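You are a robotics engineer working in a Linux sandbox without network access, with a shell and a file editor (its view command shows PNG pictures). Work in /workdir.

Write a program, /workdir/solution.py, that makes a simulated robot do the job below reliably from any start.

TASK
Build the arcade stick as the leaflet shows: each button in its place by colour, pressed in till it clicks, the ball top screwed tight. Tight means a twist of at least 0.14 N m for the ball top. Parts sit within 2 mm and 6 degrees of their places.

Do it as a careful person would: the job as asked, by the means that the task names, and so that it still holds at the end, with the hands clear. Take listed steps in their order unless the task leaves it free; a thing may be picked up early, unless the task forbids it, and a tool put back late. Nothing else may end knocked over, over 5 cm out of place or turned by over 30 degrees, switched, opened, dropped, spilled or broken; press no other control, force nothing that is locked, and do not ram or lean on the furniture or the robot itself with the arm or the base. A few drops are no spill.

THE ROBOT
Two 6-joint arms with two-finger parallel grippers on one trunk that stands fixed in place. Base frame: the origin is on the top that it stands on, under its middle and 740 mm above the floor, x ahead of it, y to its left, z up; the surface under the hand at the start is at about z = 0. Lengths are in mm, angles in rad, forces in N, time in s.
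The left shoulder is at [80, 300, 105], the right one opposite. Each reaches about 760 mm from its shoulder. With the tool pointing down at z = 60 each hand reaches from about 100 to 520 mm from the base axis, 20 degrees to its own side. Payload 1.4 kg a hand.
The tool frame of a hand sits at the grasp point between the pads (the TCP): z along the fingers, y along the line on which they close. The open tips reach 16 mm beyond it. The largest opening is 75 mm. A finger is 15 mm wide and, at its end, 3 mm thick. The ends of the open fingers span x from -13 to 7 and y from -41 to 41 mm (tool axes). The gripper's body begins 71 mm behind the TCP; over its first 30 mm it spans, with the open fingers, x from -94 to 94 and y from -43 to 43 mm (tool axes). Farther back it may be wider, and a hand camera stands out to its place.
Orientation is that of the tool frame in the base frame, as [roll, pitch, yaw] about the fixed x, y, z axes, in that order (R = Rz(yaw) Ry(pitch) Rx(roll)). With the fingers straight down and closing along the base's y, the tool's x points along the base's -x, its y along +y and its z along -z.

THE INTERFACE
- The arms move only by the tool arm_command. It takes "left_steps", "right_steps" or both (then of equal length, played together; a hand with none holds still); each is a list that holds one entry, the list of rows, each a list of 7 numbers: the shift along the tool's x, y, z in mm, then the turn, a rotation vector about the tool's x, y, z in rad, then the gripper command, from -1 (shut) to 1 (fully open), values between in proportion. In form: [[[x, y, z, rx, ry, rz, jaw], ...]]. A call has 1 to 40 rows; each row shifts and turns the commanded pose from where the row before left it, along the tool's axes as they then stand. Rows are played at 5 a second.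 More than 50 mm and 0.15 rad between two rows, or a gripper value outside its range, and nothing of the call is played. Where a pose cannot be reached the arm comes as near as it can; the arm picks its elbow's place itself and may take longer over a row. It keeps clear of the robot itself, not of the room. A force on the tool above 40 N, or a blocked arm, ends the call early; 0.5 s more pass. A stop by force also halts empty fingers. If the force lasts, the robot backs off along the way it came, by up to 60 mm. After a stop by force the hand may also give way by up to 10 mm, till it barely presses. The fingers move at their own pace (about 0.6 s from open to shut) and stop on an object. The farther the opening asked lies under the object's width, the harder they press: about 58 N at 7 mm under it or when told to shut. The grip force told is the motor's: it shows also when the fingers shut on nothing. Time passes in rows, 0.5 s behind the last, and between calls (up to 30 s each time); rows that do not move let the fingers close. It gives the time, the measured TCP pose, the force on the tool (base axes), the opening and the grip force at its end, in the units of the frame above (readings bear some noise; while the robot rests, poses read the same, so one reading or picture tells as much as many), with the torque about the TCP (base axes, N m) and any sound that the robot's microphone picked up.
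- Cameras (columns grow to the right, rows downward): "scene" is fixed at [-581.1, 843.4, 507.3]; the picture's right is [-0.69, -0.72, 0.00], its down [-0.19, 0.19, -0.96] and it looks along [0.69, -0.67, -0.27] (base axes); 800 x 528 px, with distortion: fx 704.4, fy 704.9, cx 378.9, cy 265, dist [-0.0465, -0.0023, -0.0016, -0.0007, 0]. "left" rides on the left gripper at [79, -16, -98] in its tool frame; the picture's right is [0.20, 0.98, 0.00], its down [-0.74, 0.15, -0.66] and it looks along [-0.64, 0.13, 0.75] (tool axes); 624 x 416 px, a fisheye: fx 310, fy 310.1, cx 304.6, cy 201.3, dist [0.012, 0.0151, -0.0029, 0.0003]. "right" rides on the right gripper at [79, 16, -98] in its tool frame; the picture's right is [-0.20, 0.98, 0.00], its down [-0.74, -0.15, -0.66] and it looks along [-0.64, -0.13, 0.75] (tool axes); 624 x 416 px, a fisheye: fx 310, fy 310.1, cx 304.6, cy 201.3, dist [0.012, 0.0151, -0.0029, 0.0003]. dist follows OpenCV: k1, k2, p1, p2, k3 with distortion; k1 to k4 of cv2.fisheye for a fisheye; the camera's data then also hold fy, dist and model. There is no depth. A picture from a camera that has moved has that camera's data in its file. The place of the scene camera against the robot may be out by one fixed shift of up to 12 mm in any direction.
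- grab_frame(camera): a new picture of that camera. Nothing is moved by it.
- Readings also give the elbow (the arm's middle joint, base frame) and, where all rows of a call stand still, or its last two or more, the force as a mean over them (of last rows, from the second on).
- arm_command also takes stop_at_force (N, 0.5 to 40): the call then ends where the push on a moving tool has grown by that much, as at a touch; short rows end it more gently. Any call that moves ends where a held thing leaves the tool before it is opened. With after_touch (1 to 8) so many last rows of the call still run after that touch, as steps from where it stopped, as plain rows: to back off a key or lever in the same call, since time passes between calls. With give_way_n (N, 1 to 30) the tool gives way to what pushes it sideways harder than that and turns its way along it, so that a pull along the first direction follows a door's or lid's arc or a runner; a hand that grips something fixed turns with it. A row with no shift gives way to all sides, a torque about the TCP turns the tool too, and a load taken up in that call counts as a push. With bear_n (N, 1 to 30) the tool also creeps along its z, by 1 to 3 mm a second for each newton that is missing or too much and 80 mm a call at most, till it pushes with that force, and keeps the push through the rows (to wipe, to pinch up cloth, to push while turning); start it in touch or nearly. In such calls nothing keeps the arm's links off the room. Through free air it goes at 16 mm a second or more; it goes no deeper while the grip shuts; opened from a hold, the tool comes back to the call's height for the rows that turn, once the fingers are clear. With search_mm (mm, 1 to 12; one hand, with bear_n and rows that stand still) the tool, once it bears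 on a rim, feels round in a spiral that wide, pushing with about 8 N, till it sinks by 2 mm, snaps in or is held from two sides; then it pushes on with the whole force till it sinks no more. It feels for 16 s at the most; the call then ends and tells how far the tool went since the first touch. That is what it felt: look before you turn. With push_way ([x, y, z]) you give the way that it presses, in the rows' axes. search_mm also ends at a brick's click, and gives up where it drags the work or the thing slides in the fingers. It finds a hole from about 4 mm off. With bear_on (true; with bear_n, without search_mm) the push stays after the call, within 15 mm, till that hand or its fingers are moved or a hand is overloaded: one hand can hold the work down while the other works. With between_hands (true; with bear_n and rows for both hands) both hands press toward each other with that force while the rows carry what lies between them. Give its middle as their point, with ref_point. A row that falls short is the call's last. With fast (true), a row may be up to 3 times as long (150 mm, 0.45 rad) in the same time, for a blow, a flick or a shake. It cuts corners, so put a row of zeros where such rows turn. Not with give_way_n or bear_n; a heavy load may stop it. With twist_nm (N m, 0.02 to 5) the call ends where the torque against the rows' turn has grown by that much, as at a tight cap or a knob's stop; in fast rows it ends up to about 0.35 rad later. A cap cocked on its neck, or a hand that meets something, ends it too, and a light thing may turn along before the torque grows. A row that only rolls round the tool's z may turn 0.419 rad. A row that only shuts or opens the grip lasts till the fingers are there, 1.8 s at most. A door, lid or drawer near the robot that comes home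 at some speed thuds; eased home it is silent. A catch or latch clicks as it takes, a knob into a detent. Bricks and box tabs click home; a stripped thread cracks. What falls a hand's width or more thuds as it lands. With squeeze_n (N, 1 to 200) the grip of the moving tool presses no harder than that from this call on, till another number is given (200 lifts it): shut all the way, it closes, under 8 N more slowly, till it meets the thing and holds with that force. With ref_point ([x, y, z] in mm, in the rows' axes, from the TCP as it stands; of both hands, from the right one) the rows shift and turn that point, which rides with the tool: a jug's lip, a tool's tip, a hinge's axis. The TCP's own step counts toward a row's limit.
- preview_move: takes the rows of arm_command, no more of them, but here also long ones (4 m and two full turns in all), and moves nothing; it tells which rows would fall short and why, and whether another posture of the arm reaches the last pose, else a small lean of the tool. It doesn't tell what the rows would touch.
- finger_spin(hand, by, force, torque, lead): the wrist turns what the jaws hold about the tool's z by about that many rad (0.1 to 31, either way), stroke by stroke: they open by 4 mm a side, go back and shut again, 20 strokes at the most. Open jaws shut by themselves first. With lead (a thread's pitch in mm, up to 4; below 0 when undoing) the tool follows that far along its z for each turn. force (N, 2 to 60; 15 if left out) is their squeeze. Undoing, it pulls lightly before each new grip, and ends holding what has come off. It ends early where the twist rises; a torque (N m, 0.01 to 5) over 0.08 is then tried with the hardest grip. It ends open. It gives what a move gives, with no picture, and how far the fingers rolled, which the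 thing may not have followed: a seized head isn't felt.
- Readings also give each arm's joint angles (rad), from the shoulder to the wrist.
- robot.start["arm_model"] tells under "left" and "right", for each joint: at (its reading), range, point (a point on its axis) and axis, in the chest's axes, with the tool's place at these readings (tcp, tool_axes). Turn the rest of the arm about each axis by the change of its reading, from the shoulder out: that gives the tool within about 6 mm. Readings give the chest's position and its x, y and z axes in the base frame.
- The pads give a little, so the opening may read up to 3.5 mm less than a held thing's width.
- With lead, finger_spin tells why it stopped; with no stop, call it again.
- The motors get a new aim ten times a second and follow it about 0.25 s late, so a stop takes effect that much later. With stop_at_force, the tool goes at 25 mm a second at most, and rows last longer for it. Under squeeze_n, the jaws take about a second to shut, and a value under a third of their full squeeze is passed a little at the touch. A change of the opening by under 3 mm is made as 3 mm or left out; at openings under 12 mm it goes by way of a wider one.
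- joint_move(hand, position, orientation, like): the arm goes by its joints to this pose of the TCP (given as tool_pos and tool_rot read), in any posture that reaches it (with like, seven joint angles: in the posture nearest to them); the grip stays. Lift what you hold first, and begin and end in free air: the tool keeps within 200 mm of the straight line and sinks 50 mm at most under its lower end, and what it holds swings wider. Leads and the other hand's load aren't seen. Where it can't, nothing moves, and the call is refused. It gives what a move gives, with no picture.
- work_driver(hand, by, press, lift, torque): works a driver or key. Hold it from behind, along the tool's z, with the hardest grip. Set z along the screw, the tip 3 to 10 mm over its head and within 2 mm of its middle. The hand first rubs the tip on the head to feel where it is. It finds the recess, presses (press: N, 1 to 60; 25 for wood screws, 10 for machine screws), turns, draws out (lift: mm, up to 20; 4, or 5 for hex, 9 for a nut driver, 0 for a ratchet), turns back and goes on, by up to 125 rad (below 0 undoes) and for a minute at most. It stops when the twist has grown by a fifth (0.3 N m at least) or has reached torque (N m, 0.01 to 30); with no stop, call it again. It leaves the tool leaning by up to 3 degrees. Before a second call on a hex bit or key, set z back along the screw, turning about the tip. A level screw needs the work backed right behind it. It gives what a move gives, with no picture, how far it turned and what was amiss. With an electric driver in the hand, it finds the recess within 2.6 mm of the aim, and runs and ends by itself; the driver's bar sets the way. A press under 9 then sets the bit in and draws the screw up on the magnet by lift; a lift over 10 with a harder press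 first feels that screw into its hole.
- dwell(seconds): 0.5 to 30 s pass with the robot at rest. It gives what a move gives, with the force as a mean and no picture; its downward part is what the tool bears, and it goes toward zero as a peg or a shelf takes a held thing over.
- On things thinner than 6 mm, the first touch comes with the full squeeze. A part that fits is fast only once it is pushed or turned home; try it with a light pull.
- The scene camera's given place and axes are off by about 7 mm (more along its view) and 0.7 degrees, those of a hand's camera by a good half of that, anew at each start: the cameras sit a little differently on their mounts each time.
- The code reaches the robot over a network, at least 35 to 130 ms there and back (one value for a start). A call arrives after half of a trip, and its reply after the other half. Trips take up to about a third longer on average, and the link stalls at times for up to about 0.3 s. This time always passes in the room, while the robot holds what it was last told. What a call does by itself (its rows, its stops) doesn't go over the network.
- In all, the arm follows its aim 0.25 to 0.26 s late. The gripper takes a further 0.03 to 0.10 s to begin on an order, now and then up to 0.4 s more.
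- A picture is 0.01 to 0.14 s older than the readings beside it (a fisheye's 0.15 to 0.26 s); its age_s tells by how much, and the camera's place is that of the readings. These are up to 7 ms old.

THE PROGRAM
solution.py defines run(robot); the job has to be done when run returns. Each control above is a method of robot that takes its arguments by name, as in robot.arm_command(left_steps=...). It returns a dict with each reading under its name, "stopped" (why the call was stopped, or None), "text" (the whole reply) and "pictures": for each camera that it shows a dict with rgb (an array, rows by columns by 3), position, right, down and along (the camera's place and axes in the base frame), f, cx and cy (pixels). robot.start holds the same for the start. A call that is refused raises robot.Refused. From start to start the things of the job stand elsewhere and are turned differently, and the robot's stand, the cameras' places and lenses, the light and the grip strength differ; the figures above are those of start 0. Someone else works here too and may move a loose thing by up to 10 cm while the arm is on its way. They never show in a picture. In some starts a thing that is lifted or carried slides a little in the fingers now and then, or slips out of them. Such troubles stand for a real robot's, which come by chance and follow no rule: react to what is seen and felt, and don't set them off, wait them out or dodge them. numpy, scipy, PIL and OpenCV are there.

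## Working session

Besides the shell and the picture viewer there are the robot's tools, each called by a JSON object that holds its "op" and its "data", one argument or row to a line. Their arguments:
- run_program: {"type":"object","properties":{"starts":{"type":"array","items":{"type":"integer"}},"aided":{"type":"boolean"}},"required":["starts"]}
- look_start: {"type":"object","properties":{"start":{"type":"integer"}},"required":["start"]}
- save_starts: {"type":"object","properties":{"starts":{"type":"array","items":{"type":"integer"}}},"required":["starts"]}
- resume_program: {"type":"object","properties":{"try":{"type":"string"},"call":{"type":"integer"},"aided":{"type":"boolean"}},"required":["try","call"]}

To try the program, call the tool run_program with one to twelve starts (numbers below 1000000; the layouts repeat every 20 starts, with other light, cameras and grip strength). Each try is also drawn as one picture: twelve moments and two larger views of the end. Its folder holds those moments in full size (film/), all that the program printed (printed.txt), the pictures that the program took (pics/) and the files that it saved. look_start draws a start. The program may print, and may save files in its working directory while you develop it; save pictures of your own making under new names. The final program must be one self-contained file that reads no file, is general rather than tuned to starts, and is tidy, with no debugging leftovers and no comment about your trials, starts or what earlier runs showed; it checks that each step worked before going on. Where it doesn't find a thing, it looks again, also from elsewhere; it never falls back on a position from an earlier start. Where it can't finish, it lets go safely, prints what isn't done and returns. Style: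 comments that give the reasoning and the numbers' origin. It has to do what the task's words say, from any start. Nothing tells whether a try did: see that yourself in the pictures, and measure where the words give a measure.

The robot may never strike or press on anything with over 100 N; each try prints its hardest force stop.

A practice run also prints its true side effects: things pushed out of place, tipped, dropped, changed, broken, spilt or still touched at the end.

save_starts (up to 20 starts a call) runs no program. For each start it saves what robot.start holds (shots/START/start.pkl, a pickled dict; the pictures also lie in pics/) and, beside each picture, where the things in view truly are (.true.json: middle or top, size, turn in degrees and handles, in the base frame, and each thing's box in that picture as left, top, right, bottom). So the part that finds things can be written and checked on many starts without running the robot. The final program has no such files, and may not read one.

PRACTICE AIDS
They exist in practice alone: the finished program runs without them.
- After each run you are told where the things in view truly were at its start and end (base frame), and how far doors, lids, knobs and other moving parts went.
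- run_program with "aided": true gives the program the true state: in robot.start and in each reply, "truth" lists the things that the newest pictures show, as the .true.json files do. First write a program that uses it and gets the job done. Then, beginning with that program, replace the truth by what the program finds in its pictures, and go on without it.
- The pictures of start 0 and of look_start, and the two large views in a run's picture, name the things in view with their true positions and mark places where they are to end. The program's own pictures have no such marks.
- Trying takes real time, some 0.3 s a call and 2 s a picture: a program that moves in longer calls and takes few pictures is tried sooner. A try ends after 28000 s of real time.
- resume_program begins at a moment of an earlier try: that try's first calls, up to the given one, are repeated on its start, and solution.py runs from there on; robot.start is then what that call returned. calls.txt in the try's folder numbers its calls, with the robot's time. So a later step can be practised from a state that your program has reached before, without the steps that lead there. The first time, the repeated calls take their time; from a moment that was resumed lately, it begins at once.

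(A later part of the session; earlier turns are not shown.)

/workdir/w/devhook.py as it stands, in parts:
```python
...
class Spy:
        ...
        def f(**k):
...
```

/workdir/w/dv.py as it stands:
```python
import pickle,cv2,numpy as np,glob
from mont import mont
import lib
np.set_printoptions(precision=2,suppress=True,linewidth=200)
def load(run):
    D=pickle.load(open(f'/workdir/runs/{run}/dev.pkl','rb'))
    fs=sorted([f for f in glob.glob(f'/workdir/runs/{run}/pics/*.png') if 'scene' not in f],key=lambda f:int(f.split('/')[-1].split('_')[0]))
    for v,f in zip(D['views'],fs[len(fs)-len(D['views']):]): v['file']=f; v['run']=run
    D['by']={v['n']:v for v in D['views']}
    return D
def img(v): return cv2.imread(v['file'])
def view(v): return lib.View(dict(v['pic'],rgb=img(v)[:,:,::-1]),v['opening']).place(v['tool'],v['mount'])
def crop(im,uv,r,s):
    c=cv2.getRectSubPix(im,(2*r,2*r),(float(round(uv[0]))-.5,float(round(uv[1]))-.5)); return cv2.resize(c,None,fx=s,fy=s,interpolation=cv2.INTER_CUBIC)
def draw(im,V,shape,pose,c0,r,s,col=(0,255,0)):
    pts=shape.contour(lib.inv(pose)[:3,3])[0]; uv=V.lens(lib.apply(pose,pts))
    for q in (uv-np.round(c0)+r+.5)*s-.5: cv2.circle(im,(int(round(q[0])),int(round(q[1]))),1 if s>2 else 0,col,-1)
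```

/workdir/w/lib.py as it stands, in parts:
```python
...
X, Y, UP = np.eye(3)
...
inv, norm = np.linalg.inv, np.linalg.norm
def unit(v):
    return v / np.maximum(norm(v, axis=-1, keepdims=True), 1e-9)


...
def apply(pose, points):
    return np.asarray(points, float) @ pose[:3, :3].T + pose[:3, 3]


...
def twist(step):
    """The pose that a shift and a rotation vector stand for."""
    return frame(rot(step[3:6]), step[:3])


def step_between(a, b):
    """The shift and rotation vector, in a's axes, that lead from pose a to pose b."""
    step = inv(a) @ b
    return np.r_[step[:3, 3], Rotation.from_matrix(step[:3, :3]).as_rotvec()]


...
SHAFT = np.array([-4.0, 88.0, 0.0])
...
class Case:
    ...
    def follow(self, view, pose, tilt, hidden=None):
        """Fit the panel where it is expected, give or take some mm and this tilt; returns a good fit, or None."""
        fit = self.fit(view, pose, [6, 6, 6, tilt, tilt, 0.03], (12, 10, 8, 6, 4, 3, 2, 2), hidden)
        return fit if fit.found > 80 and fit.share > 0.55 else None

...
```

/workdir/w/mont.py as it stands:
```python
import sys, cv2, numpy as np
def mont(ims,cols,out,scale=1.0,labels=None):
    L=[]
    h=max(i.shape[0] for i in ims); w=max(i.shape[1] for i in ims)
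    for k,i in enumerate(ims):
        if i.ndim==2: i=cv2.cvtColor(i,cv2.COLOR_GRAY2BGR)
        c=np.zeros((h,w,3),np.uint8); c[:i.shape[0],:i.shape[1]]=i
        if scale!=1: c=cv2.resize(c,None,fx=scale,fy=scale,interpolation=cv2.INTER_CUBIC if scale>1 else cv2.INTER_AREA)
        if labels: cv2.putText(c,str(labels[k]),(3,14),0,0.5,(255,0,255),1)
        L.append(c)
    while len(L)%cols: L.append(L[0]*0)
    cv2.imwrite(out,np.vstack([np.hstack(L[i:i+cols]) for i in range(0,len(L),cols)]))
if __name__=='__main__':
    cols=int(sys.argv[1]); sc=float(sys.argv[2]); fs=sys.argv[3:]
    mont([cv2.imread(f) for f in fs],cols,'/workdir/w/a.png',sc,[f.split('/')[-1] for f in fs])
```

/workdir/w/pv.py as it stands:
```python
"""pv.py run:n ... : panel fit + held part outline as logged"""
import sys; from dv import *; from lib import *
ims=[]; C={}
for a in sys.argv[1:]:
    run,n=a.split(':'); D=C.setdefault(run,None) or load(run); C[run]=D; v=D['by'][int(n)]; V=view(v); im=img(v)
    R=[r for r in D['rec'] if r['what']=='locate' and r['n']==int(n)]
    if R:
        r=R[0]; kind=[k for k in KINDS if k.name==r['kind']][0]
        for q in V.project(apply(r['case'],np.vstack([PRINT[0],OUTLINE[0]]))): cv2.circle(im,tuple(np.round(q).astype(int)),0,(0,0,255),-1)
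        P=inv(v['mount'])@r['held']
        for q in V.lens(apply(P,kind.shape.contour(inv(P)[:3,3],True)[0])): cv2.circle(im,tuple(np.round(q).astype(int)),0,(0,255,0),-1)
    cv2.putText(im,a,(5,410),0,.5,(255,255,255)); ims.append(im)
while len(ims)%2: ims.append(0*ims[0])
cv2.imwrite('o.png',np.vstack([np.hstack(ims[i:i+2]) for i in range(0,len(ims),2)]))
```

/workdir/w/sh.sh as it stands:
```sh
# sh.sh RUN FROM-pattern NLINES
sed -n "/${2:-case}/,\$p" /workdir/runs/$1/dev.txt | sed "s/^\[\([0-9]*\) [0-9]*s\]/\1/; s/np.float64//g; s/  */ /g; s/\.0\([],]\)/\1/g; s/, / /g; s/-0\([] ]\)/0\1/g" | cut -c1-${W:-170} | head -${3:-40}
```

```bash
cd /workdir; for s in 119 115 108; do echo == $s; W=100 sh w/sh.sh 018_start$s "dust washer None" 400 | sed -n '/ grip/,$p' | sed '/=====/,$d' | head -52 | awk '/ wo /{printf "%s ", substr($0,index($0,"wo")+2); w=1; next} {if(w)print ""; w=0; print}' | sed 's/\. */ /g;s/  */ /g' >/dev/null;  W=100 sh w/sh.sh 018_start$s "dust washer None" 400 | sed -n '/ grip/,$p' | sed '/=====/,$d' | head -44 | awk '/ wo /{printf "%s |", substr($0,index($0,"wo")+2); w=1; next} {if(w)print ""; w=0; print}'; done
```

```text
== 119
356 grip 35.9 moved [0.2 0 0.3] 0.92 [-4 0 8.5] [0 -0.01 -1] F [0.6 0.1 -0.8]
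356 insert
356 travel L [348 77 109] pitch 0.25 roll -0.01 j6 0.1 slack 0.48
358 loc 0.81 foot [-0.9 -1 11.9] slid [0 0.1 0] tilt 14/14 err [0.7 0 -0.4] Fz 0.4
360 loc 0.83 foot [-1.1 0.4 5.7] slid [-0.2 0 0.2] tilt 14/14 err [0.1 0 -0.5] Fz 0.6
362 loc 0.78 foot [1 -0.9 5.8] slid [-0.2 0 0.2] tilt 14/14 err [0.3 0 -0.5] Fz -0.1
364 loc 0.80 foot [0.1 -0.2 7.5] slid [-0.2 0 0.1] tilt 14/14 err [-0.1 -0.2 0.2] Fz -1.0
 0.1 [-5. 88. 29.] 14 | 0.2 [-7. 89. 26.] 14 | 1.6 [-7. 90. 25.] 14 | 3.4 [-6. 89. 25.] 13 | 12.4 [-5. 88. 24.] 22 |
370 loc 0.20 foot [-0.1 -0.3 -14.1] slid [1.2 0 -0.5] tilt 15/22 err [0.6 0.2 -2.4] Fz 12.4
 -1.1 [-5. 88. 41.] 22 |
372 loc 0.74 foot [0.4 -0.2 5.2] slid [1.3 0.2 1.4] tilt 23/22 err [0.9 0.3 -0.1] Fz -1.1
374 loc 0.76 foot [-0.6 1.8 9.2] slid [1.9 0.3 0.4] tilt 15/13 err [1.5 -0.3 -1] Fz 0.9
376 loc 0.69 foot [1.3 -0.6 3.4] slid [2.2 0.2 0] tilt 15/12 err [2 -0.1 -1.9] Fz 0.6
378 loc 0.74 foot [0.1 -0.5 7.6] slid [1.7 0.2 0.7] tilt 13/12 err [0.8 0 -1.6] Fz 0.7
 0.1 [-6. 88. 28.] 11 | 0.6 [-8. 89. 26.] 11 | 6.8 [-8. 89. 26.] 12 |
382 loc 0.32 foot [-3.3 -1.1 -10.6] slid [1 0.1 1.5] tilt 13/12 err [0.5 0.1 -0.8] Fz 6.8
 -0.4 [-5. 87. 43.] 12 |
384 loc 0.72 foot [1.3 -1.4 6.2] slid [1.7 0.3 0.7] tilt 13/12 err [1.5 0 -1] Fz -0.4
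386 loc 0.69 foot [-0.9 0.8 6.1] slid [1.9 0.2 0.4] tilt 15/13 err [1.6 0.1 -1.1] Fz -1.4
388 loc 0.75 foot [-0.3 0.4 6.6] slid [1.6 0.2 0.9] tilt 13/12 err [0.9 0 -0.7] Fz 0.8
 0.6 [-5. 89. 33.] 12 | 0.6 [-7. 90. 30.] 12 | 1.4 [-7. 89. 26.] 13 | 0.1 [-2. 85. 28.] 12 | 8.5 [-3. 86. 26.] 6 |
394 loc 0.43 foot [2.2 -1.5 -10] slid [1.1 0.1 2] tilt 7/6 err [0.2 -0.2 -0.2] Fz 8.5
 -0.2 [-5. 87. 42.] 6 |
396 loc 0.77 foot [0.2 -1.2 5.4] slid [1.7 0.1 1.5] tilt 7/6 err [0.5 0.2 -0.8] Fz -0.2
398 loc 0.84 foot [-1.5 0.9 7.1] slid [1.3 0 2.1] tilt 14/13 err [0.2 -0.3 -0.1] Fz 0.5
400 loc 0.82 foot [0 1.1 7.3] slid [0.8 -0.1 2.6] tilt 14/14 err [-0.5 -0.2 0.1] Fz -0.9
402 loc 0.83 foot [0.5 -0.4 6.9] slid [1.1 0 2.3] tilt 14/14 err [0.3 -0.4 -0.4] Fz -1.1
 0.8 [-5. 87. 30.] 14 | 0.0 [-8. 88. 27.] 14 | 4.8 [-8. 89. 25.] 14 |
406 loc 0.41 foot [-6.1 -1 -9.2] slid [-1.5 0.3 4] tilt 18/14 err [-2.3 0.2 1.5] Fz 4.8
 -1.4 [-5. 87. 42.] 14 |
407 TROUBLE in insert it does not pass the sleeve
407 recover
== 115
322 grip 37.1 moved [1 0 0.4] 0.82 [-3.1 0 7.3] [0.04 0 -1] F [-0.2 0.3 -1.3]
322 insert
322 travel L [291 172 109] pitch 0.21 roll -0.00 j6 0.1 slack 0.48
324 loc 0.80 foot [-3.7 -1.9 13.2] slid [-0.7 0 0.9] tilt 14/14 err [-0.4 0.1 0] Fz 1.7
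326 loc 0.80 foot [0 -0.1 5.6] slid [-0.9 0 1] tilt 14/14 err [-0.2 -0.1 0.3] Fz 0.5
 0.8 [-3. 87. 30.] 14 | 1.0 [-6. 89. 28.] 14 | 3.6 [-6. 89. 25.] 14 | 5.4 [-5. 89. 25.] 13 | 11.4 [-5. 88. 23.] 42 |
332 loc 0.12 foot [-3.3 0.2 -12.4] slid [-2.9 0.1 2.9] tilt 8/42 err [-2.5 0.6 0.4] Fz 11.4
 -1.2 [-3. 87. 40.] 43 |
334 loc 0.32 foot [4.9 0 2.6] slid [1.8 0 -0.4] tilt 31/43 err [3.1 0.4 -1.7] Fz -1.2
336 loc 0.24 foot [-0.7 -0.3 8] slid [2 -0.1 -0.6] tilt 10/26 err [2.8 -0.6 -2.2] Fz 0.0
338 loc 0.28 foot [-0.8 0 5.6] slid [1.7 -0.1 -1.2] tilt 23/30 err [2.5 -0.3 -2.7] Fz 0.5
 -1.2 [-7. 90. 31.] 30 | 0.1 [-6. 90. 29.] 31 | -0.1 [-6. 90. 26.] 31 | -0.5 [-4. 88. 26.] 30 | 8.6 [-4. 88. 23.] 30 |
344 loc 0.13 foot [1.4 0 -14.3] slid [1.2 0 0.7] tilt 9/30 err [1.5 0 -1.5] Fz 8.6
 -0.7 [-6. 89. 42.] 30 |
346 loc 0.28 foot [0.5 -0.1 3.2] slid [1.5 -0.1 -0.8] tilt 22/30 err [2.4 0 -3.1] Fz -0.7
348 loc 0.26 foot [-2.6 0.4 7.3] slid [0.3 -0.1 -2.2] tilt 30/22 err [0.5 -0.4 -4] Fz 0.6
350 loc 0.59 foot [-4.9 -0.2 10.3] slid [-0.7 -0.1 2.3] tilt 61/67 err [-0.6 -0.9 0.7] Fz 0.5
352 loc 0.20 foot [2.1 0.6 -0.1] slid [0.7 -0.1 -1.2] tilt 26/20 err [0.7 -0.4 -3.4] Fz 0.4
354 loc 0.66 foot [-3.6 -0.4 9.4] slid [0.1 -0.1 1] tilt 58/60 err [1 0.2 -0.1] Fz 0.8
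356 loc 0.22 foot [3.1 0.2 1] slid [1.8 -0.1 -1] tilt 16/17 err [2.5 -0.3 -3.2] Fz 0.4
358 loc 0.37 foot [-2 -0.1 8.2] slid [1.6 -0.1 -0.3] tilt 45/47 err [2.4 -0.8 -1.2] Fz 1.0
360 loc 0.20 foot [1.4 0.4 2.3] slid [1.8 -0.1 -0.9] tilt 1/16 err [1.9 -0.5 -2.9] Fz 0.3
 0.5 [-4. 89. 35.] 16 | -1.4 [-1. 86. 33.] 16 | 1.0 [-1. 86. 30.] 16 | 0.8 [-7. 90. 28.] 16 | 6.2 [-7. 90. 25.] 16 |
366 loc 0.11 foot [-4.6 -0.1 -11.6] slid [-1.3 0 1] tilt 3/16 err [-1 -0.4 -0.8] Fz 6.2
 0.4 [-3. 87. 40.] 16 |
368 loc 0.18 foot [0.9 -0.1 3.1] slid [-1.2 -0.1 0.9] tilt 4/16 err [-0.5 0.3 -1.1] Fz 0.4
370 loc 0.24 foot [0.8 0.3 7.5] slid [1.7 -0.1 -0.4] tilt 10/26 err [2 0 -2.7] Fz 0.8
372 loc 0.28 foot [-0.2 -0.3 5] slid [1.7 -0.1 -1.4] tilt 25/30 err [2.6 0.2 -2.3] Fz -1.0
 0.9 [-7. 90. 33.] 30 | 2.3 [-7. 90. 32.] 31 | 1.2 [-6. 89. 28.] 31 | -0.8 [-4. 88. 28.] 30 |== 108
338 grip 37.2 moved [-0.8 0 1.8] 0.85 [-2.2 0 7.8] [0.01 -0.02 -1] F [0.3 -0.3 -1]
338 insert
338 travel L [355 170 109] pitch 0.24 roll -0.02 j6 -0.2 slack 0.42
340 loc 0.80 foot [-0.2 0 13.1] slid [0.3 -0.1 -0.2] tilt 14/14 err [0.5 0.4 -0.2] Fz 0.5
342 loc 0.81 foot [-0.2 1.4 2.9] slid [0.1 0 -0.1] tilt 14/14 err [0.1 0.5 -0.4] Fz 0.3
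344 loc 0.80 foot [0.3 -1.2 8.3] slid [-0.1 -0.1 0.2] tilt 14/14 err [-0.4 -0.3 0.1] Fz 0.7
346 loc 0.81 foot [-0.9 0.7 5] slid [0.1 0 -0.1] tilt 15/14 err [0.3 0.3 -0.2] Fz 0.9
348 loc 0.82 foot [-0.4 -0.3 6.3] slid [0.2 0 -0.1] tilt 14/14 err [0.2 0.1 0.1] Fz -1.1
 1.0 [-5. 87. 29.] 14 | 0.4 [-8. 88. 28.] 14 | 4.1 [-7. 89. 26.] 14 |
352 loc 0.45 foot [-3.4 -1.1 -10.1] slid [-0.2 0 0.2] tilt 14/14 err [-0.5 -0.5 -0.3] Fz 4.1
 -1.2 [-4. 87. 41.] 14 |
354 loc 0.81 foot [0.8 -0.7 4.8] slid [0.1 -0.1 -0.1] tilt 14/14 err [0.2 0.2 -0.4] Fz -1.2
356 loc 0.84 foot [-1.6 -0.2 8.4] slid [0 0 0] tilt 14/14 err [0.4 -0.1 0.1] Fz 1.3
358 loc 0.82 foot [-0.1 0.8 5.3] slid [0.2 0 -0.1] tilt 14/14 err [0.2 -0.1 0.1] Fz 0.2
 1.3 [-3. 87. 28.] 14 | 0.7 [-7. 89. 26.] 14 | 5.4 [-7. 89. 25.] 14 |
362 loc 0.40 foot [-3.1 -0.4 -10.7] slid [0 0 -0.1] tilt 15/14 err [-0.2 0.2 0.1] Fz 5.4
 -0.7 [-3. 87. 40.] 14 |
364 loc 0.82 foot [1.8 0.3 4.5] slid [0.1 0 0] tilt 14/14 err [0.3 0.6 0.3] Fz -0.7
366 loc 0.82 foot [-2.5 -0.3 7.1] slid [0.2 0 -0.1] tilt 14/14 err [0.4 0.3 -0.1] Fz 0.8
368 loc 0.82 foot [1.9 0.2 4.5] slid [0.1 -0.1 -0.1] tilt 14/14 err [0.3 0.6 0.3] Fz 1.5
370 loc 0.84 foot [0.5 0.2 5.4] slid [0.2 0 -0.1] tilt 14/14 err [0.3 0.2 0.2] Fz -1.6
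 0.1 [-5. 88. 32.] 14 | 0.4 [-7. 89. 30.] 14 | 1.1 [-7. 89. 26.] 14 | -1.2 [-3. 88. 26.] 13 | 0.9 [-3. 88. 21.] 14 | -0.4 [-5. 88. 15.] 14 |
377 loc 0.30 foot [-0.7 -0.4 -20.3] slid [-0.4 0 0.2] tilt 15/14 err [-0.1 0.1 0.4] Fz -0.4
379 travel L [354 172 129] pitch 0.30 roll 0.00 j6 -0.2 slack 0.42
381 in_place True [-4. 88. 1.]
```

```bash
cd /workdir; for s in 108 112 115; do echo == $s; W=100 sh w/sh.sh 018_start$s "ball top None" 400 | sed -n '/ grip/,$p' | grep -v "> arm_c\|travel\|insert" | sed 's/tilt [0-9]*\//t/' | head -22 ; done
```

```text
== 108
388 grip 33.0 moved [1.4 0.1 -0.1] 0.98 [-2.4 0.1 5.6] [-0.3 0 -0.96] F [-1.5 2.1 -0.4]
390 loc 0.96 foot [0.8 0.5 11.8] slid [-1.2 -0.2 0.6] t0 err [-0.9 -0.6 0.2] Fz 1.3
392 loc 0.86 foot [0.6 0.4 5] slid [-1.2 -0.2 0.6] t0 err [-1.2 -0.6 0.3] Fz 0.2
394 loc 0.90 foot [-0.8 0.6 5.9] slid [-1.2 -0.2 0.5] t0 err [-1.2 -0.8 0.3] Fz 0.7
396 loc 0.89 foot [-0.4 -0.8 4.7] slid [-1.3 -0.2 0.6] t0 err [-1.7 -0.5 0.1] Fz 0.4
398 loc 0.89 foot [0.1 -0.6 6.3] slid [-1.3 -0.2 0.6] t0 err [-1.4 -0.1 0.7] Fz 0.4
400 loc 0.88 foot [0.6 -0.3 0.1] slid [-1.4 -0.2 0.7] t1 err [-1 0.1 0.4] Fz 13.0
401 loc 0.90 foot [0.6 -0.3 0.1] slid [-1.4 -0.2 0.7] t1 err [-1 0.1 0.4] Fz 13.0
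403 loc 0.91 foot [1.6 -0.7 5.3] slid [-0.8 -0.1 0.5] t1 err [-1.3 0.1 0.6] Fz 0.1
405 loc 0.85 foot [-2.4 0.8 5] slid [-1.2 -0.1 0.9] t0 err [-1.8 0 0.4] Fz 0.9
407 loc 0.89 foot [0.7 0.8 5.1] slid [-0.7 -0.1 0.4] t0 err [-1 -0.2 0.5] Fz -0.1
409 loc 0.88 foot [-1.2 -0.4 4.3] slid [-0.8 -0.1 0.5] t0 err [-1.2 -0.3 0.6] Fz -0.1
411 loc 0.91 foot [0.3 -0.7 5.1] slid [-0.8 -0.1 0.4] t0 err [-1.1 -0.4 0.5] Fz 0.0
413 loc 0.88 foot [0.7 -1 -0.2] slid [-0.7 -0.1 0.4] t1 err [-1.3 0.2 0.2] Fz 10.7
414 loc 0.89 foot [0.7 -1 -0.2] slid [-0.7 -0.1 0.4] t1 err [-1.3 0.2 0.2] Fz 10.7
416 loc 0.89 foot [2.5 -0.8 4.8] slid [-0.6 -0.1 0.5] t1 err [-1.2 -0.6 1.1] Fz -1.4
418 loc 0.87 foot [-3.8 0.3 5.5] slid [-1.1 -0.1 0.9] t0 err [-1.8 -0.9 0.8] Fz 0.1
420 loc 0.92 foot [-1.3 0.6 5.9] slid [-0.5 -0.1 0.4] t0 err [-0.9 -0.2 0.3] Fz 0.2
422 loc 0.92 foot [-1.6 -0.7 4.6] slid [-0.7 -0.1 0.5] t0 err [-1.6 -0.7 0.9] Fz -0.6
424 loc 0.95 foot [-0.1 -0.1 -4] slid [0.3 0.1 -0.5] t0 err [-0.1 -0.2 -0.7] Fz 4.9
425 screw
427 ball 48.6 0.99 [-4. 88. 49.] Mz 
== 112
981 grip 33.0 moved [-0.5 0.1 -0.2] 0.99 [-1.9 0.1 4.5] [-0.3 0 -0.96] F [-1.7 1.8 -0.4]
983 loc 0.86 foot [-2.6 1 7.7] slid [-0.8 -0.2 0.3] t1 err [-1.5 -0.6 0] Fz 1.2
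985 loc 0.87 foot [-0.1 -0.1 5.9] slid [-0.8 -0.2 0.4] t1 err [-1 -0.6 0.3] Fz -0.1
987 loc 0.85 foot [1.2 -1.3 -0.6] slid [-0.6 -0.1 0.1] t1 err [-0.8 -0.1 -0.3] Fz 14.0
988 loc 0.84 foot [1.3 -1.3 -0.6] slid [-0.6 -0.2 0.2] t1 err [-0.8 -0.2 -0.2] Fz 14.0
990 loc 0.95 foot [0.9 -1.4 4.6] slid [-0.4 -0.1 0.3] t1 err [-1 -0.3 -0.1] Fz -1.4
992 loc 0.87 foot [-1.8 0.1 5.1] slid [-0.3 -0.1 0.3] t1 err [-1.2 -0.7 0.4] Fz 1.0
994 loc 0.86 foot [0.2 0.4 5.4] slid [-0.3 -0.1 0.3] t1 err [-1.5 -0.7 0.7] Fz 0.4
996 loc 0.82 foot [0.7 -0.1 -0.3] slid [0.1 0 -0.1] t1 err [-1.6 -0.3 0] Fz 12.3
997 loc 0.79 foot [0.9 -0.1 -0.4] slid [0.2 0 -0.1] t1 err [-1.5 -0.2 0] Fz 12.3
999 loc 0.91 foot [1.3 0 5.5] slid [-0.5 -0.1 0.5] t1 err [-1 -0.2 0.8] Fz -1.6
1001 loc 0.81 foot [-2.7 0.2 4.5] slid [-0.2 0 0.1] t1 err [-1.3 -0.1 -0.2] Fz 0.3
1003 loc 0.91 foot [-1.8 0.1 6.2] slid [-0.6 -0.1 0.6] t1 err [-1.3 -0.7 0.5] Fz 0.9
1005 loc 0.95 foot [-0.4 -0.1 -3.8] slid [0.1 0.1 -0.3] t0 err [-0.4 -0.1 -0.4] Fz 9.0
1006 screw
1008 ball 48.5 0.96 [-4. 88. 49.] Mz 
1034 ball 46.4 0.92 [-4. 88. 47.] Mz 2 6 5 5 5 4
1059 ball 44.4 0.93 [-4. 88. 45.] Mz 6 4 6 5 3 1
1084 ball 42.9 0.95 [-3. 88. 44.] Mz 6 5 4 2 9 2
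1101 ball 41.9 0.69 [-3. 88. 43.] Mz 1 4 13 -21!@-38
1107 tight 26@-39 24@-42 34@-45 5@-45
1108 END 1690.1
== 115
440 grip 32.2 moved [0 -0.2 -0.4] 1.0 [-0.1 -0.2 4.9] [-0.2 0 -0.98] F [-1.6 3.6 -0.4]
442 loc 0.89 foot [3.6 1 14.5] slid [0.2 0 -0.3] t0 err [-0.4 0 -0.2] Fz 0.8
444 loc 0.92 foot [-0.2 0.5 5.9] slid [0.2 0 -0.3] t0 err [-0.6 -0.9 0.2] Fz 0.3
446 loc 0.82 foot [-0.8 -0.4 -3.2] slid [-0.2 -0.2 0.2] t0 err [-0.8 -0.4 0.2] Fz 8.2
447 screw
449 ball 48.5 0.98 [-4. 88. 49.] Mz 
475 ball 46.6 0.97 [-4. 88. 47.] Mz 8 8 3 7 7 4
500 ball 45.1 0.97 [-4. 88. 45.] Mz 7 -2 11 10 10 11
525 ball None 0.0 [-4. 88. 44.] Mz 10 5 18 10 13 1
525 TROUBLE in screw the ball has left the shaft
525 recover
540 ball 43.2 0.84 [-4. 88. 44.] Mz 
540 in_place True [-4. 88. 44.]
540 screw
543 ball 43.3 0.98 [-4. 88. 44.] Mz 
565 ball 41.7 0.84 [-4. 88. 43.] Mz 7 1 6 7 -16!@-52
571 tight 27@-55 29@-58 53@-61 4@-60
572 END 972.8
```

```bash
cd /workdir/w; python3 - <<'E'
from dv import *; from lib import *
import glob
D=load('018_start115')
for n,name,k,r in D['calls']:
    if 516<=n<=526: h='left' if 'left_steps' in k else 'right'; print(n,len(k[h+'_steps'][0]),round(k[h+'_steps'][0][0][6],2),{a:b for a,b in k.items() if 'steps' not in a},r[h+'_tool_pos'],r[h+'_gripper_width'],r[h+'_grasp_force'],r['stopped'])
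for run in [r.split('/')[-1] for r in sorted(glob.glob('../runs/018*'))]:
    D=load(run); R=[r for r in D['rec'] if r['what']=='locate' and r['kind']=='ball top' and r['true'] is not None and r['true'][2]>54]
    if not R: continue
    T=R[0]['taken']; e=[]
    for r in R:
        tool=r['part']@inv(r['held']); a=unit(np.r_[-tool[:2,0],0]); B=np.array([a,np.cross(UP,a),UP])
        e.append(np.r_[B@(r['part'][:3,3]-r['true']),B@((tool@T)[:3,3]-r['true'])])
    print(run,len(R),np.mean(e,0))
E
python3 pv.py 018_start115:525 018_start108:398
```

```text
516 1 0.2 {'squeeze_n': 200} [302.9, 172.4, 107.5] 45.1 0.8 None
517 16 0.2 {} [314.0, 172.0, 108.4] 45.1 0.1 None
518 1 -1.0 {'squeeze_n': 35} [311.7, 176.8, 108.1] 29.4 29.7 None
519 16 -1.0 {'twist_nm': 0.2} [299.8, 162.4, 108.1] 24.5 26.4 None
520 1 0.05 {'squeeze_n': 200} [302.9, 167.3, 108.0] 39.5 1.1 None
521 16 0.05 {} [317.8, 173.4, 108.3] 39.5 0.3 None
522 1 -1.0 {'squeeze_n': 35} [321.4, 177.6, 108.5] 0.0 0.3 None
523 16 -1.0 {'twist_nm': 0.2} [316.6, 176.1, 108.3] 0.0 0.1 None
524 1 -0.6 {'squeeze_n': 200} [322.1, 176.5, 109.1] 14.7 0.1 None
526 10 -0.6 {} [152.0, 19.4, 257.8] 15.0 0.2 None
018_start101 8 [-0.99  0.19 -0.4  -0.28  0.09 -0.73]
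018_start106 8 [ 0.06 -0.34 -0.82 -0.13 -0.26 -0.22]
018_start108 14 [-1.29 -0.42  0.52  0.02 -0.22 -0.15]
018_start111 2 [-1.23  0.16 -0.72 -0.89  0.07 -0.78]
018_start112 8 [-1.24 -0.49  0.33 -0.37 -0.27 -0.09]
018_start113 6 [ 0.76 -0.16 -1.52 -0.56  0.01 -0.35]
018_start115 2 [-0.51 -0.46  0.03 -0.69 -0.43  0.33]
018_start116 5 [-0.7   0.36 -0.54 -0.38  0.21 -0.44]
018_start117 3 [ 0.67  0.29 -1.51 -1.2   0.59 -0.28]
018_start118 5 [-1.16 -0.19 -0.38 -1.04 -0.3  -0.16]
018_start119 5 [-0.65  0.09 -0.6  -0.28  0.06 -0.62]
```

```bash
cd /workdir/w; python3 - <<'E'
from dv import *; from lib import *
import glob
for run in [r.split('/')[-1] for r in sorted(glob.glob('../runs/018*'))]:
    D=load(run); o=[]; pw=None
    for n,name,k,r in D['calls']:
        h='left' if 'left_steps' in k else 'right'
        if 'twist_nm' in k: o.append(f"{pw:.0f}>{r[h+'_gripper_width']:.0f}" if abs(pw-r[h+'_gripper_width'])>1 else f"{pw:.0f}"); N=len(k[h+'_steps'][0]); H=h
        pw=r[h+'_gripper_width']
    if not o: continue
    C=Case(); C.pose=D['case']; C.filled=set(range(10)); q=[]
    for v in D['views']:
        if 'screw' in v['where']:
            V=view(v); f=C.follow(V,C.pose,0.01); q.append(np.round(apply(inv(V.tool)@f.case,SHAFT+46*UP),0).astype(int).tolist()); pitch=np.arcsin(-V.tool[2,0])
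    print(run[4:],H[0],N,f'{pitch:.2f}',' '.join(o),q)
E
```

```text
start101 l 16 0.20 33 33 33 34 33 33 33 33 33 33 33 33 33 33 34 33 33 33 34 33 33 33 [[2, 0, 23], [-3, 0, 3], [-1, 1, 2], [0, 2, 3], [-8, 1, 5]]
start106 l 16 0.20 33 33 33 34 33 33 33 33 33 33 33 33 33 33 33 33 33 33 33 33 33 33 [[2, 1, 24], [-1, -2, 3], [-2, -1, 2], [-2, -2, 3], [0, 0, 4]]
start108 l 16 0.20 33 33 33 33 34 33 33 33 34 33 33 33 33 33 33 33 33 33 33 33 33 33 [[1, 1, 22], [-3, 0, 1], [-2, -1, 2], [0, -1, 2], [-4, 1, 3]]
start111 l 16 0.19 32 33 33 33 33 33 33 33 33 33 34 33 33 33 33 33 33 34 33 33 33 33 [[2, 0, 24], [-3, -1, 2], [-6, 0, 2], [0, 1, 3], [-7, 0, 6]]
start112 l 16 0.19 33 33 33 33 33 33 33 33 33 33 33 33 32 33 34 33 33 33 34 33 33 33 [[0, 0, 21], [-4, 0, 0], [-4, -1, 0], [-4, 1, -3], [-8, 1, -2]]
start113 l 16 0.27 33 33 33 33 33 33 33 33 34 33 32 33 34 33 33 33 33 33 33 33 33 33 33 [[3, 0, 23], [-5, -2, 1], [-8, -3, 1], [-12, -2, 0], [-1, 0, -2]]Traceback (most recent call last):
  File "<stdin>", line 13, in <module>
AttributeError: 'NoneType' object has no attribute 'case'
```

View /workdir/w/o.png

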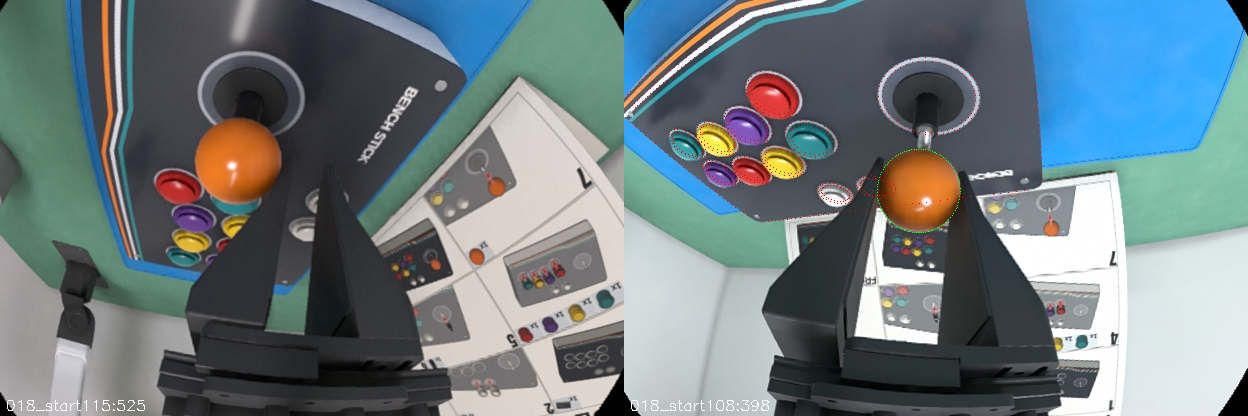

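```bash
cd /workdir/w; python3 - <<'E'
from dv import *; from lib import *
for run in ('018_start115','018_start113'):
    D=load(run); C=D['calls']; print(run); j=0
    for i,(n,name,k,r) in enumerate(C):
        if 'twist_nm' in k:
            j+=1
            if j%2==0 and j<19:
                P=[np.array(C[i+d][3]['left_tool_pos']) for d in (-2,-1,0,1)]
                tot=np.eye(4)
                for d in (-1,0,1,2):
                    for row in C[i+d][2]['left_steps'][0]: tot=tot@twist(row)
                print(n,P[0],P[1]-P[0],P[2],P[3]-P[2],'cmd',step_between(np.eye(4),tot)[:3],C[i-1][3]['left_wrist_force'],r['left_wrist_force'])
print(r['text'][:100]); print([c[3]['text'] for c in C if 'twist_nm' in c[2]][3][-900:])
E
```

```text
018_start115
457 [300.1 170.3 104. ] [-1.3  1.8 -0.1] [294.5 176.8 103.4] [ 1.7 -0.5  0.9] cmd [0. 0. 0.] [1.1, -1.4, -0.5] [-4.1, 0.0, 0.2]
465 [301.9 170.1 104.2] [-1.5  2.4 -0.1] [295.  175.3 104.3] [ 1.1  1.7 -0.4] cmd [0. 0. 0.] [-1.4, 1.3, -0.5] [-3.6, 0.6, -0.6]
473 [303.9 170.9 105.3] [-1.7  3.2 -0.4] [295.6 174.3 104.6] [2.2 2.6 0.1] cmd [0. 0. 0.] [-1.0, -1.1, 0.6] [-2.1, -2.5, 1.0]
482 [305.8 170.4 106.2] [-2.7  3.7 -1.4] [296.1 173.9 105.2] [2.9 4.2 0. ] cmd [0. 0. 0.] [-1.9, 1.0, -0.2] [-3.0, -2.7, -0.5]
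490 [307.7 171.1 106.6] [-2.   4.  -0.5] [296.7 171.8 105.5] [5.1 5.3 0.7] cmd [0. 0. 0.] [-1.3, -0.4, 0.3] [-6.1, -3.6, 0.2]
498 [308.6 171.4 106.3] [-2.2  3.4 -0.1] [296.9 170.3 106. ] [5.  7.3 0.6] cmd [0. 0. 0.] [1.1, -0.7, 0.2] [-2.4, -2.3, 1.7]
507 [310.7 171.3 106.9] [-2.8  4.3 -0.6] [297.6 169.7 107.2] [4.5 6.4 0.1] cmd [0. 0. 0.] [-2.0, 1.6, 0.2] [-1.9, -3.5, 1.8]
515 [312.6 171.7 107.2] [-2.5  4.1 -0.3] [298.9 167.  107.5] [4.  5.4 0. ] cmd [0. 0. 0.] [-2.7, 2.6, -0.5] [-4.4, -5.9, 0.1]
523 [317.8 173.4 108.3] [3.6 4.2 0.2] [316.6 176.1 108.3] [5.5 0.4 0.8] cmd [ 176.35  -64.59 -191.07] [2.0, 2.2, 0.9] [0.3, -0.8, -0.2]
018_start113
385 [342.2 114.1 107.6] [-0.3  0.9 -0.6] [347.7 114.  106.6] [ 0.8 -0.4  1.4] cmd [-0.  0. -0.] [-0.5, -0.9, -0.2] [-2.3, 0.4, -0.4]
393 [341.7 115.2 106.6] [ 0.5 -0.5 -0.1] [348.3 114.3 106. ] [-0.3  1.   0.8] cmd [-0.  0. -0.] [-3.0, 0.4, -0.2] [-2.3, -0.2, -0.5]
401 [342.6 117.2 106.5] [ 0.7 -1.5  0.1] [348.1 113.7 106.2] [1.1 2.2 0.1] cmd [-0.  0. -0.] [2.3, -0.9, 1.7] [-1.5, 0.3, -0.5]
410 [341.5 118.6 105.8] [ 2.  -2.8 -0.1] [348.6 114.3 105.5] [-0.1  3.6  0.5] cmd [-0.  0. -0.] [-0.9, 0.7, 0.3] [-2.1, -0.6, 0.2]
418 [342.  120.1 106.5] [ 1.9 -3.6 -0.4] [348.  113.3 106. ] [ 0.9  6.7 -0.2] cmd [-0.  0. -0.] [-1.7, 1.9, 0.3] [3.4, -3.8, 1.9]
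426 [341.3 121.9 106.8] [ 3.3 -5.   0.3] [348.6 113.5 106.5] [ 1.4  7.2 -0.5] cmd [-0.  0. -0.] [1.5, -1.7, 2.4] [-1.3, -2.0, -0.2]
435 [341.8 122.3 106.1] [ 2.7 -4.6  0.2] [348.5 114.3 106.3] [ 0.3  7.8 -0.7] cmd [-0.  0. -0.] [1.5, -3.4, 4.0] [-0.4, -1.7, 1.1]
443 [341.  123.3 105.7] [ 2.8 -5.5 -0.4] [348.2 115.3 105.5] [-0.2  8.  -0.6] cmd [-0.  0. -0.] [-1.4, -2.9, -0.2] [-0.5, -2.3, 0.3]
451 [340.9 123.8 105.3] [ 4.4 -5.   0.1] [348.3 114.4 105.5] [ 0.3 10.8 -1. ] cmd [-0.  0. -0.] [1.4, -3.3, 1.6] [1.2, -3.4, -0.3]
time: 853.7
left_tool_pos: [335.6, 388.6, 254.7]
left_tool_rot: [3.13, 0.389, -2.827]
left_wrist_for
time: 638.6
left_tool_pos: [348.3, 114.3, 106.0]
left_tool_rot: [3.085, 0.271, 1.625]
left_wrist_force: [-2.3, -0.2, -0.5]
left_moment: [-0.03, 0.01, 0.04]
left_gripper_width: 32.9
left_grasp_force: 34.1
left_joint angles: [0.583, 0.18, 0.0, 1.688, 1.066, 1.388, -0.908]
left_elbow: [116.0, 262.8, 364.9]
right_tool_pos: [337.2, -386.8, 253.1]
right_tool_rot: [-3.141, 0.398, 2.836]
right_wrist_force: [0.4, 0.3, -0.5]
right_moment: [0.01, -0.03, 0.0]
right_gripper_width: 44.9
right_grasp_force: 0.1
right_joint angles: [-0.304, -0.009, 0.0, 1.312, 1.44, 1.571, 0.002]
right_elbow: [76.9, -305.1, 369.0]
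left joints allow a turn about the tool's z of: [1.047, -3.142]
chest position: [0.1, -0.3, 105.0]
chest axes: [[1.0, 0.0, 0.0], [0.0, 1.0, 0.0], [0.0, 0.0, 1.0]]
head pan, tilt: [-0.005, 0.799]
```

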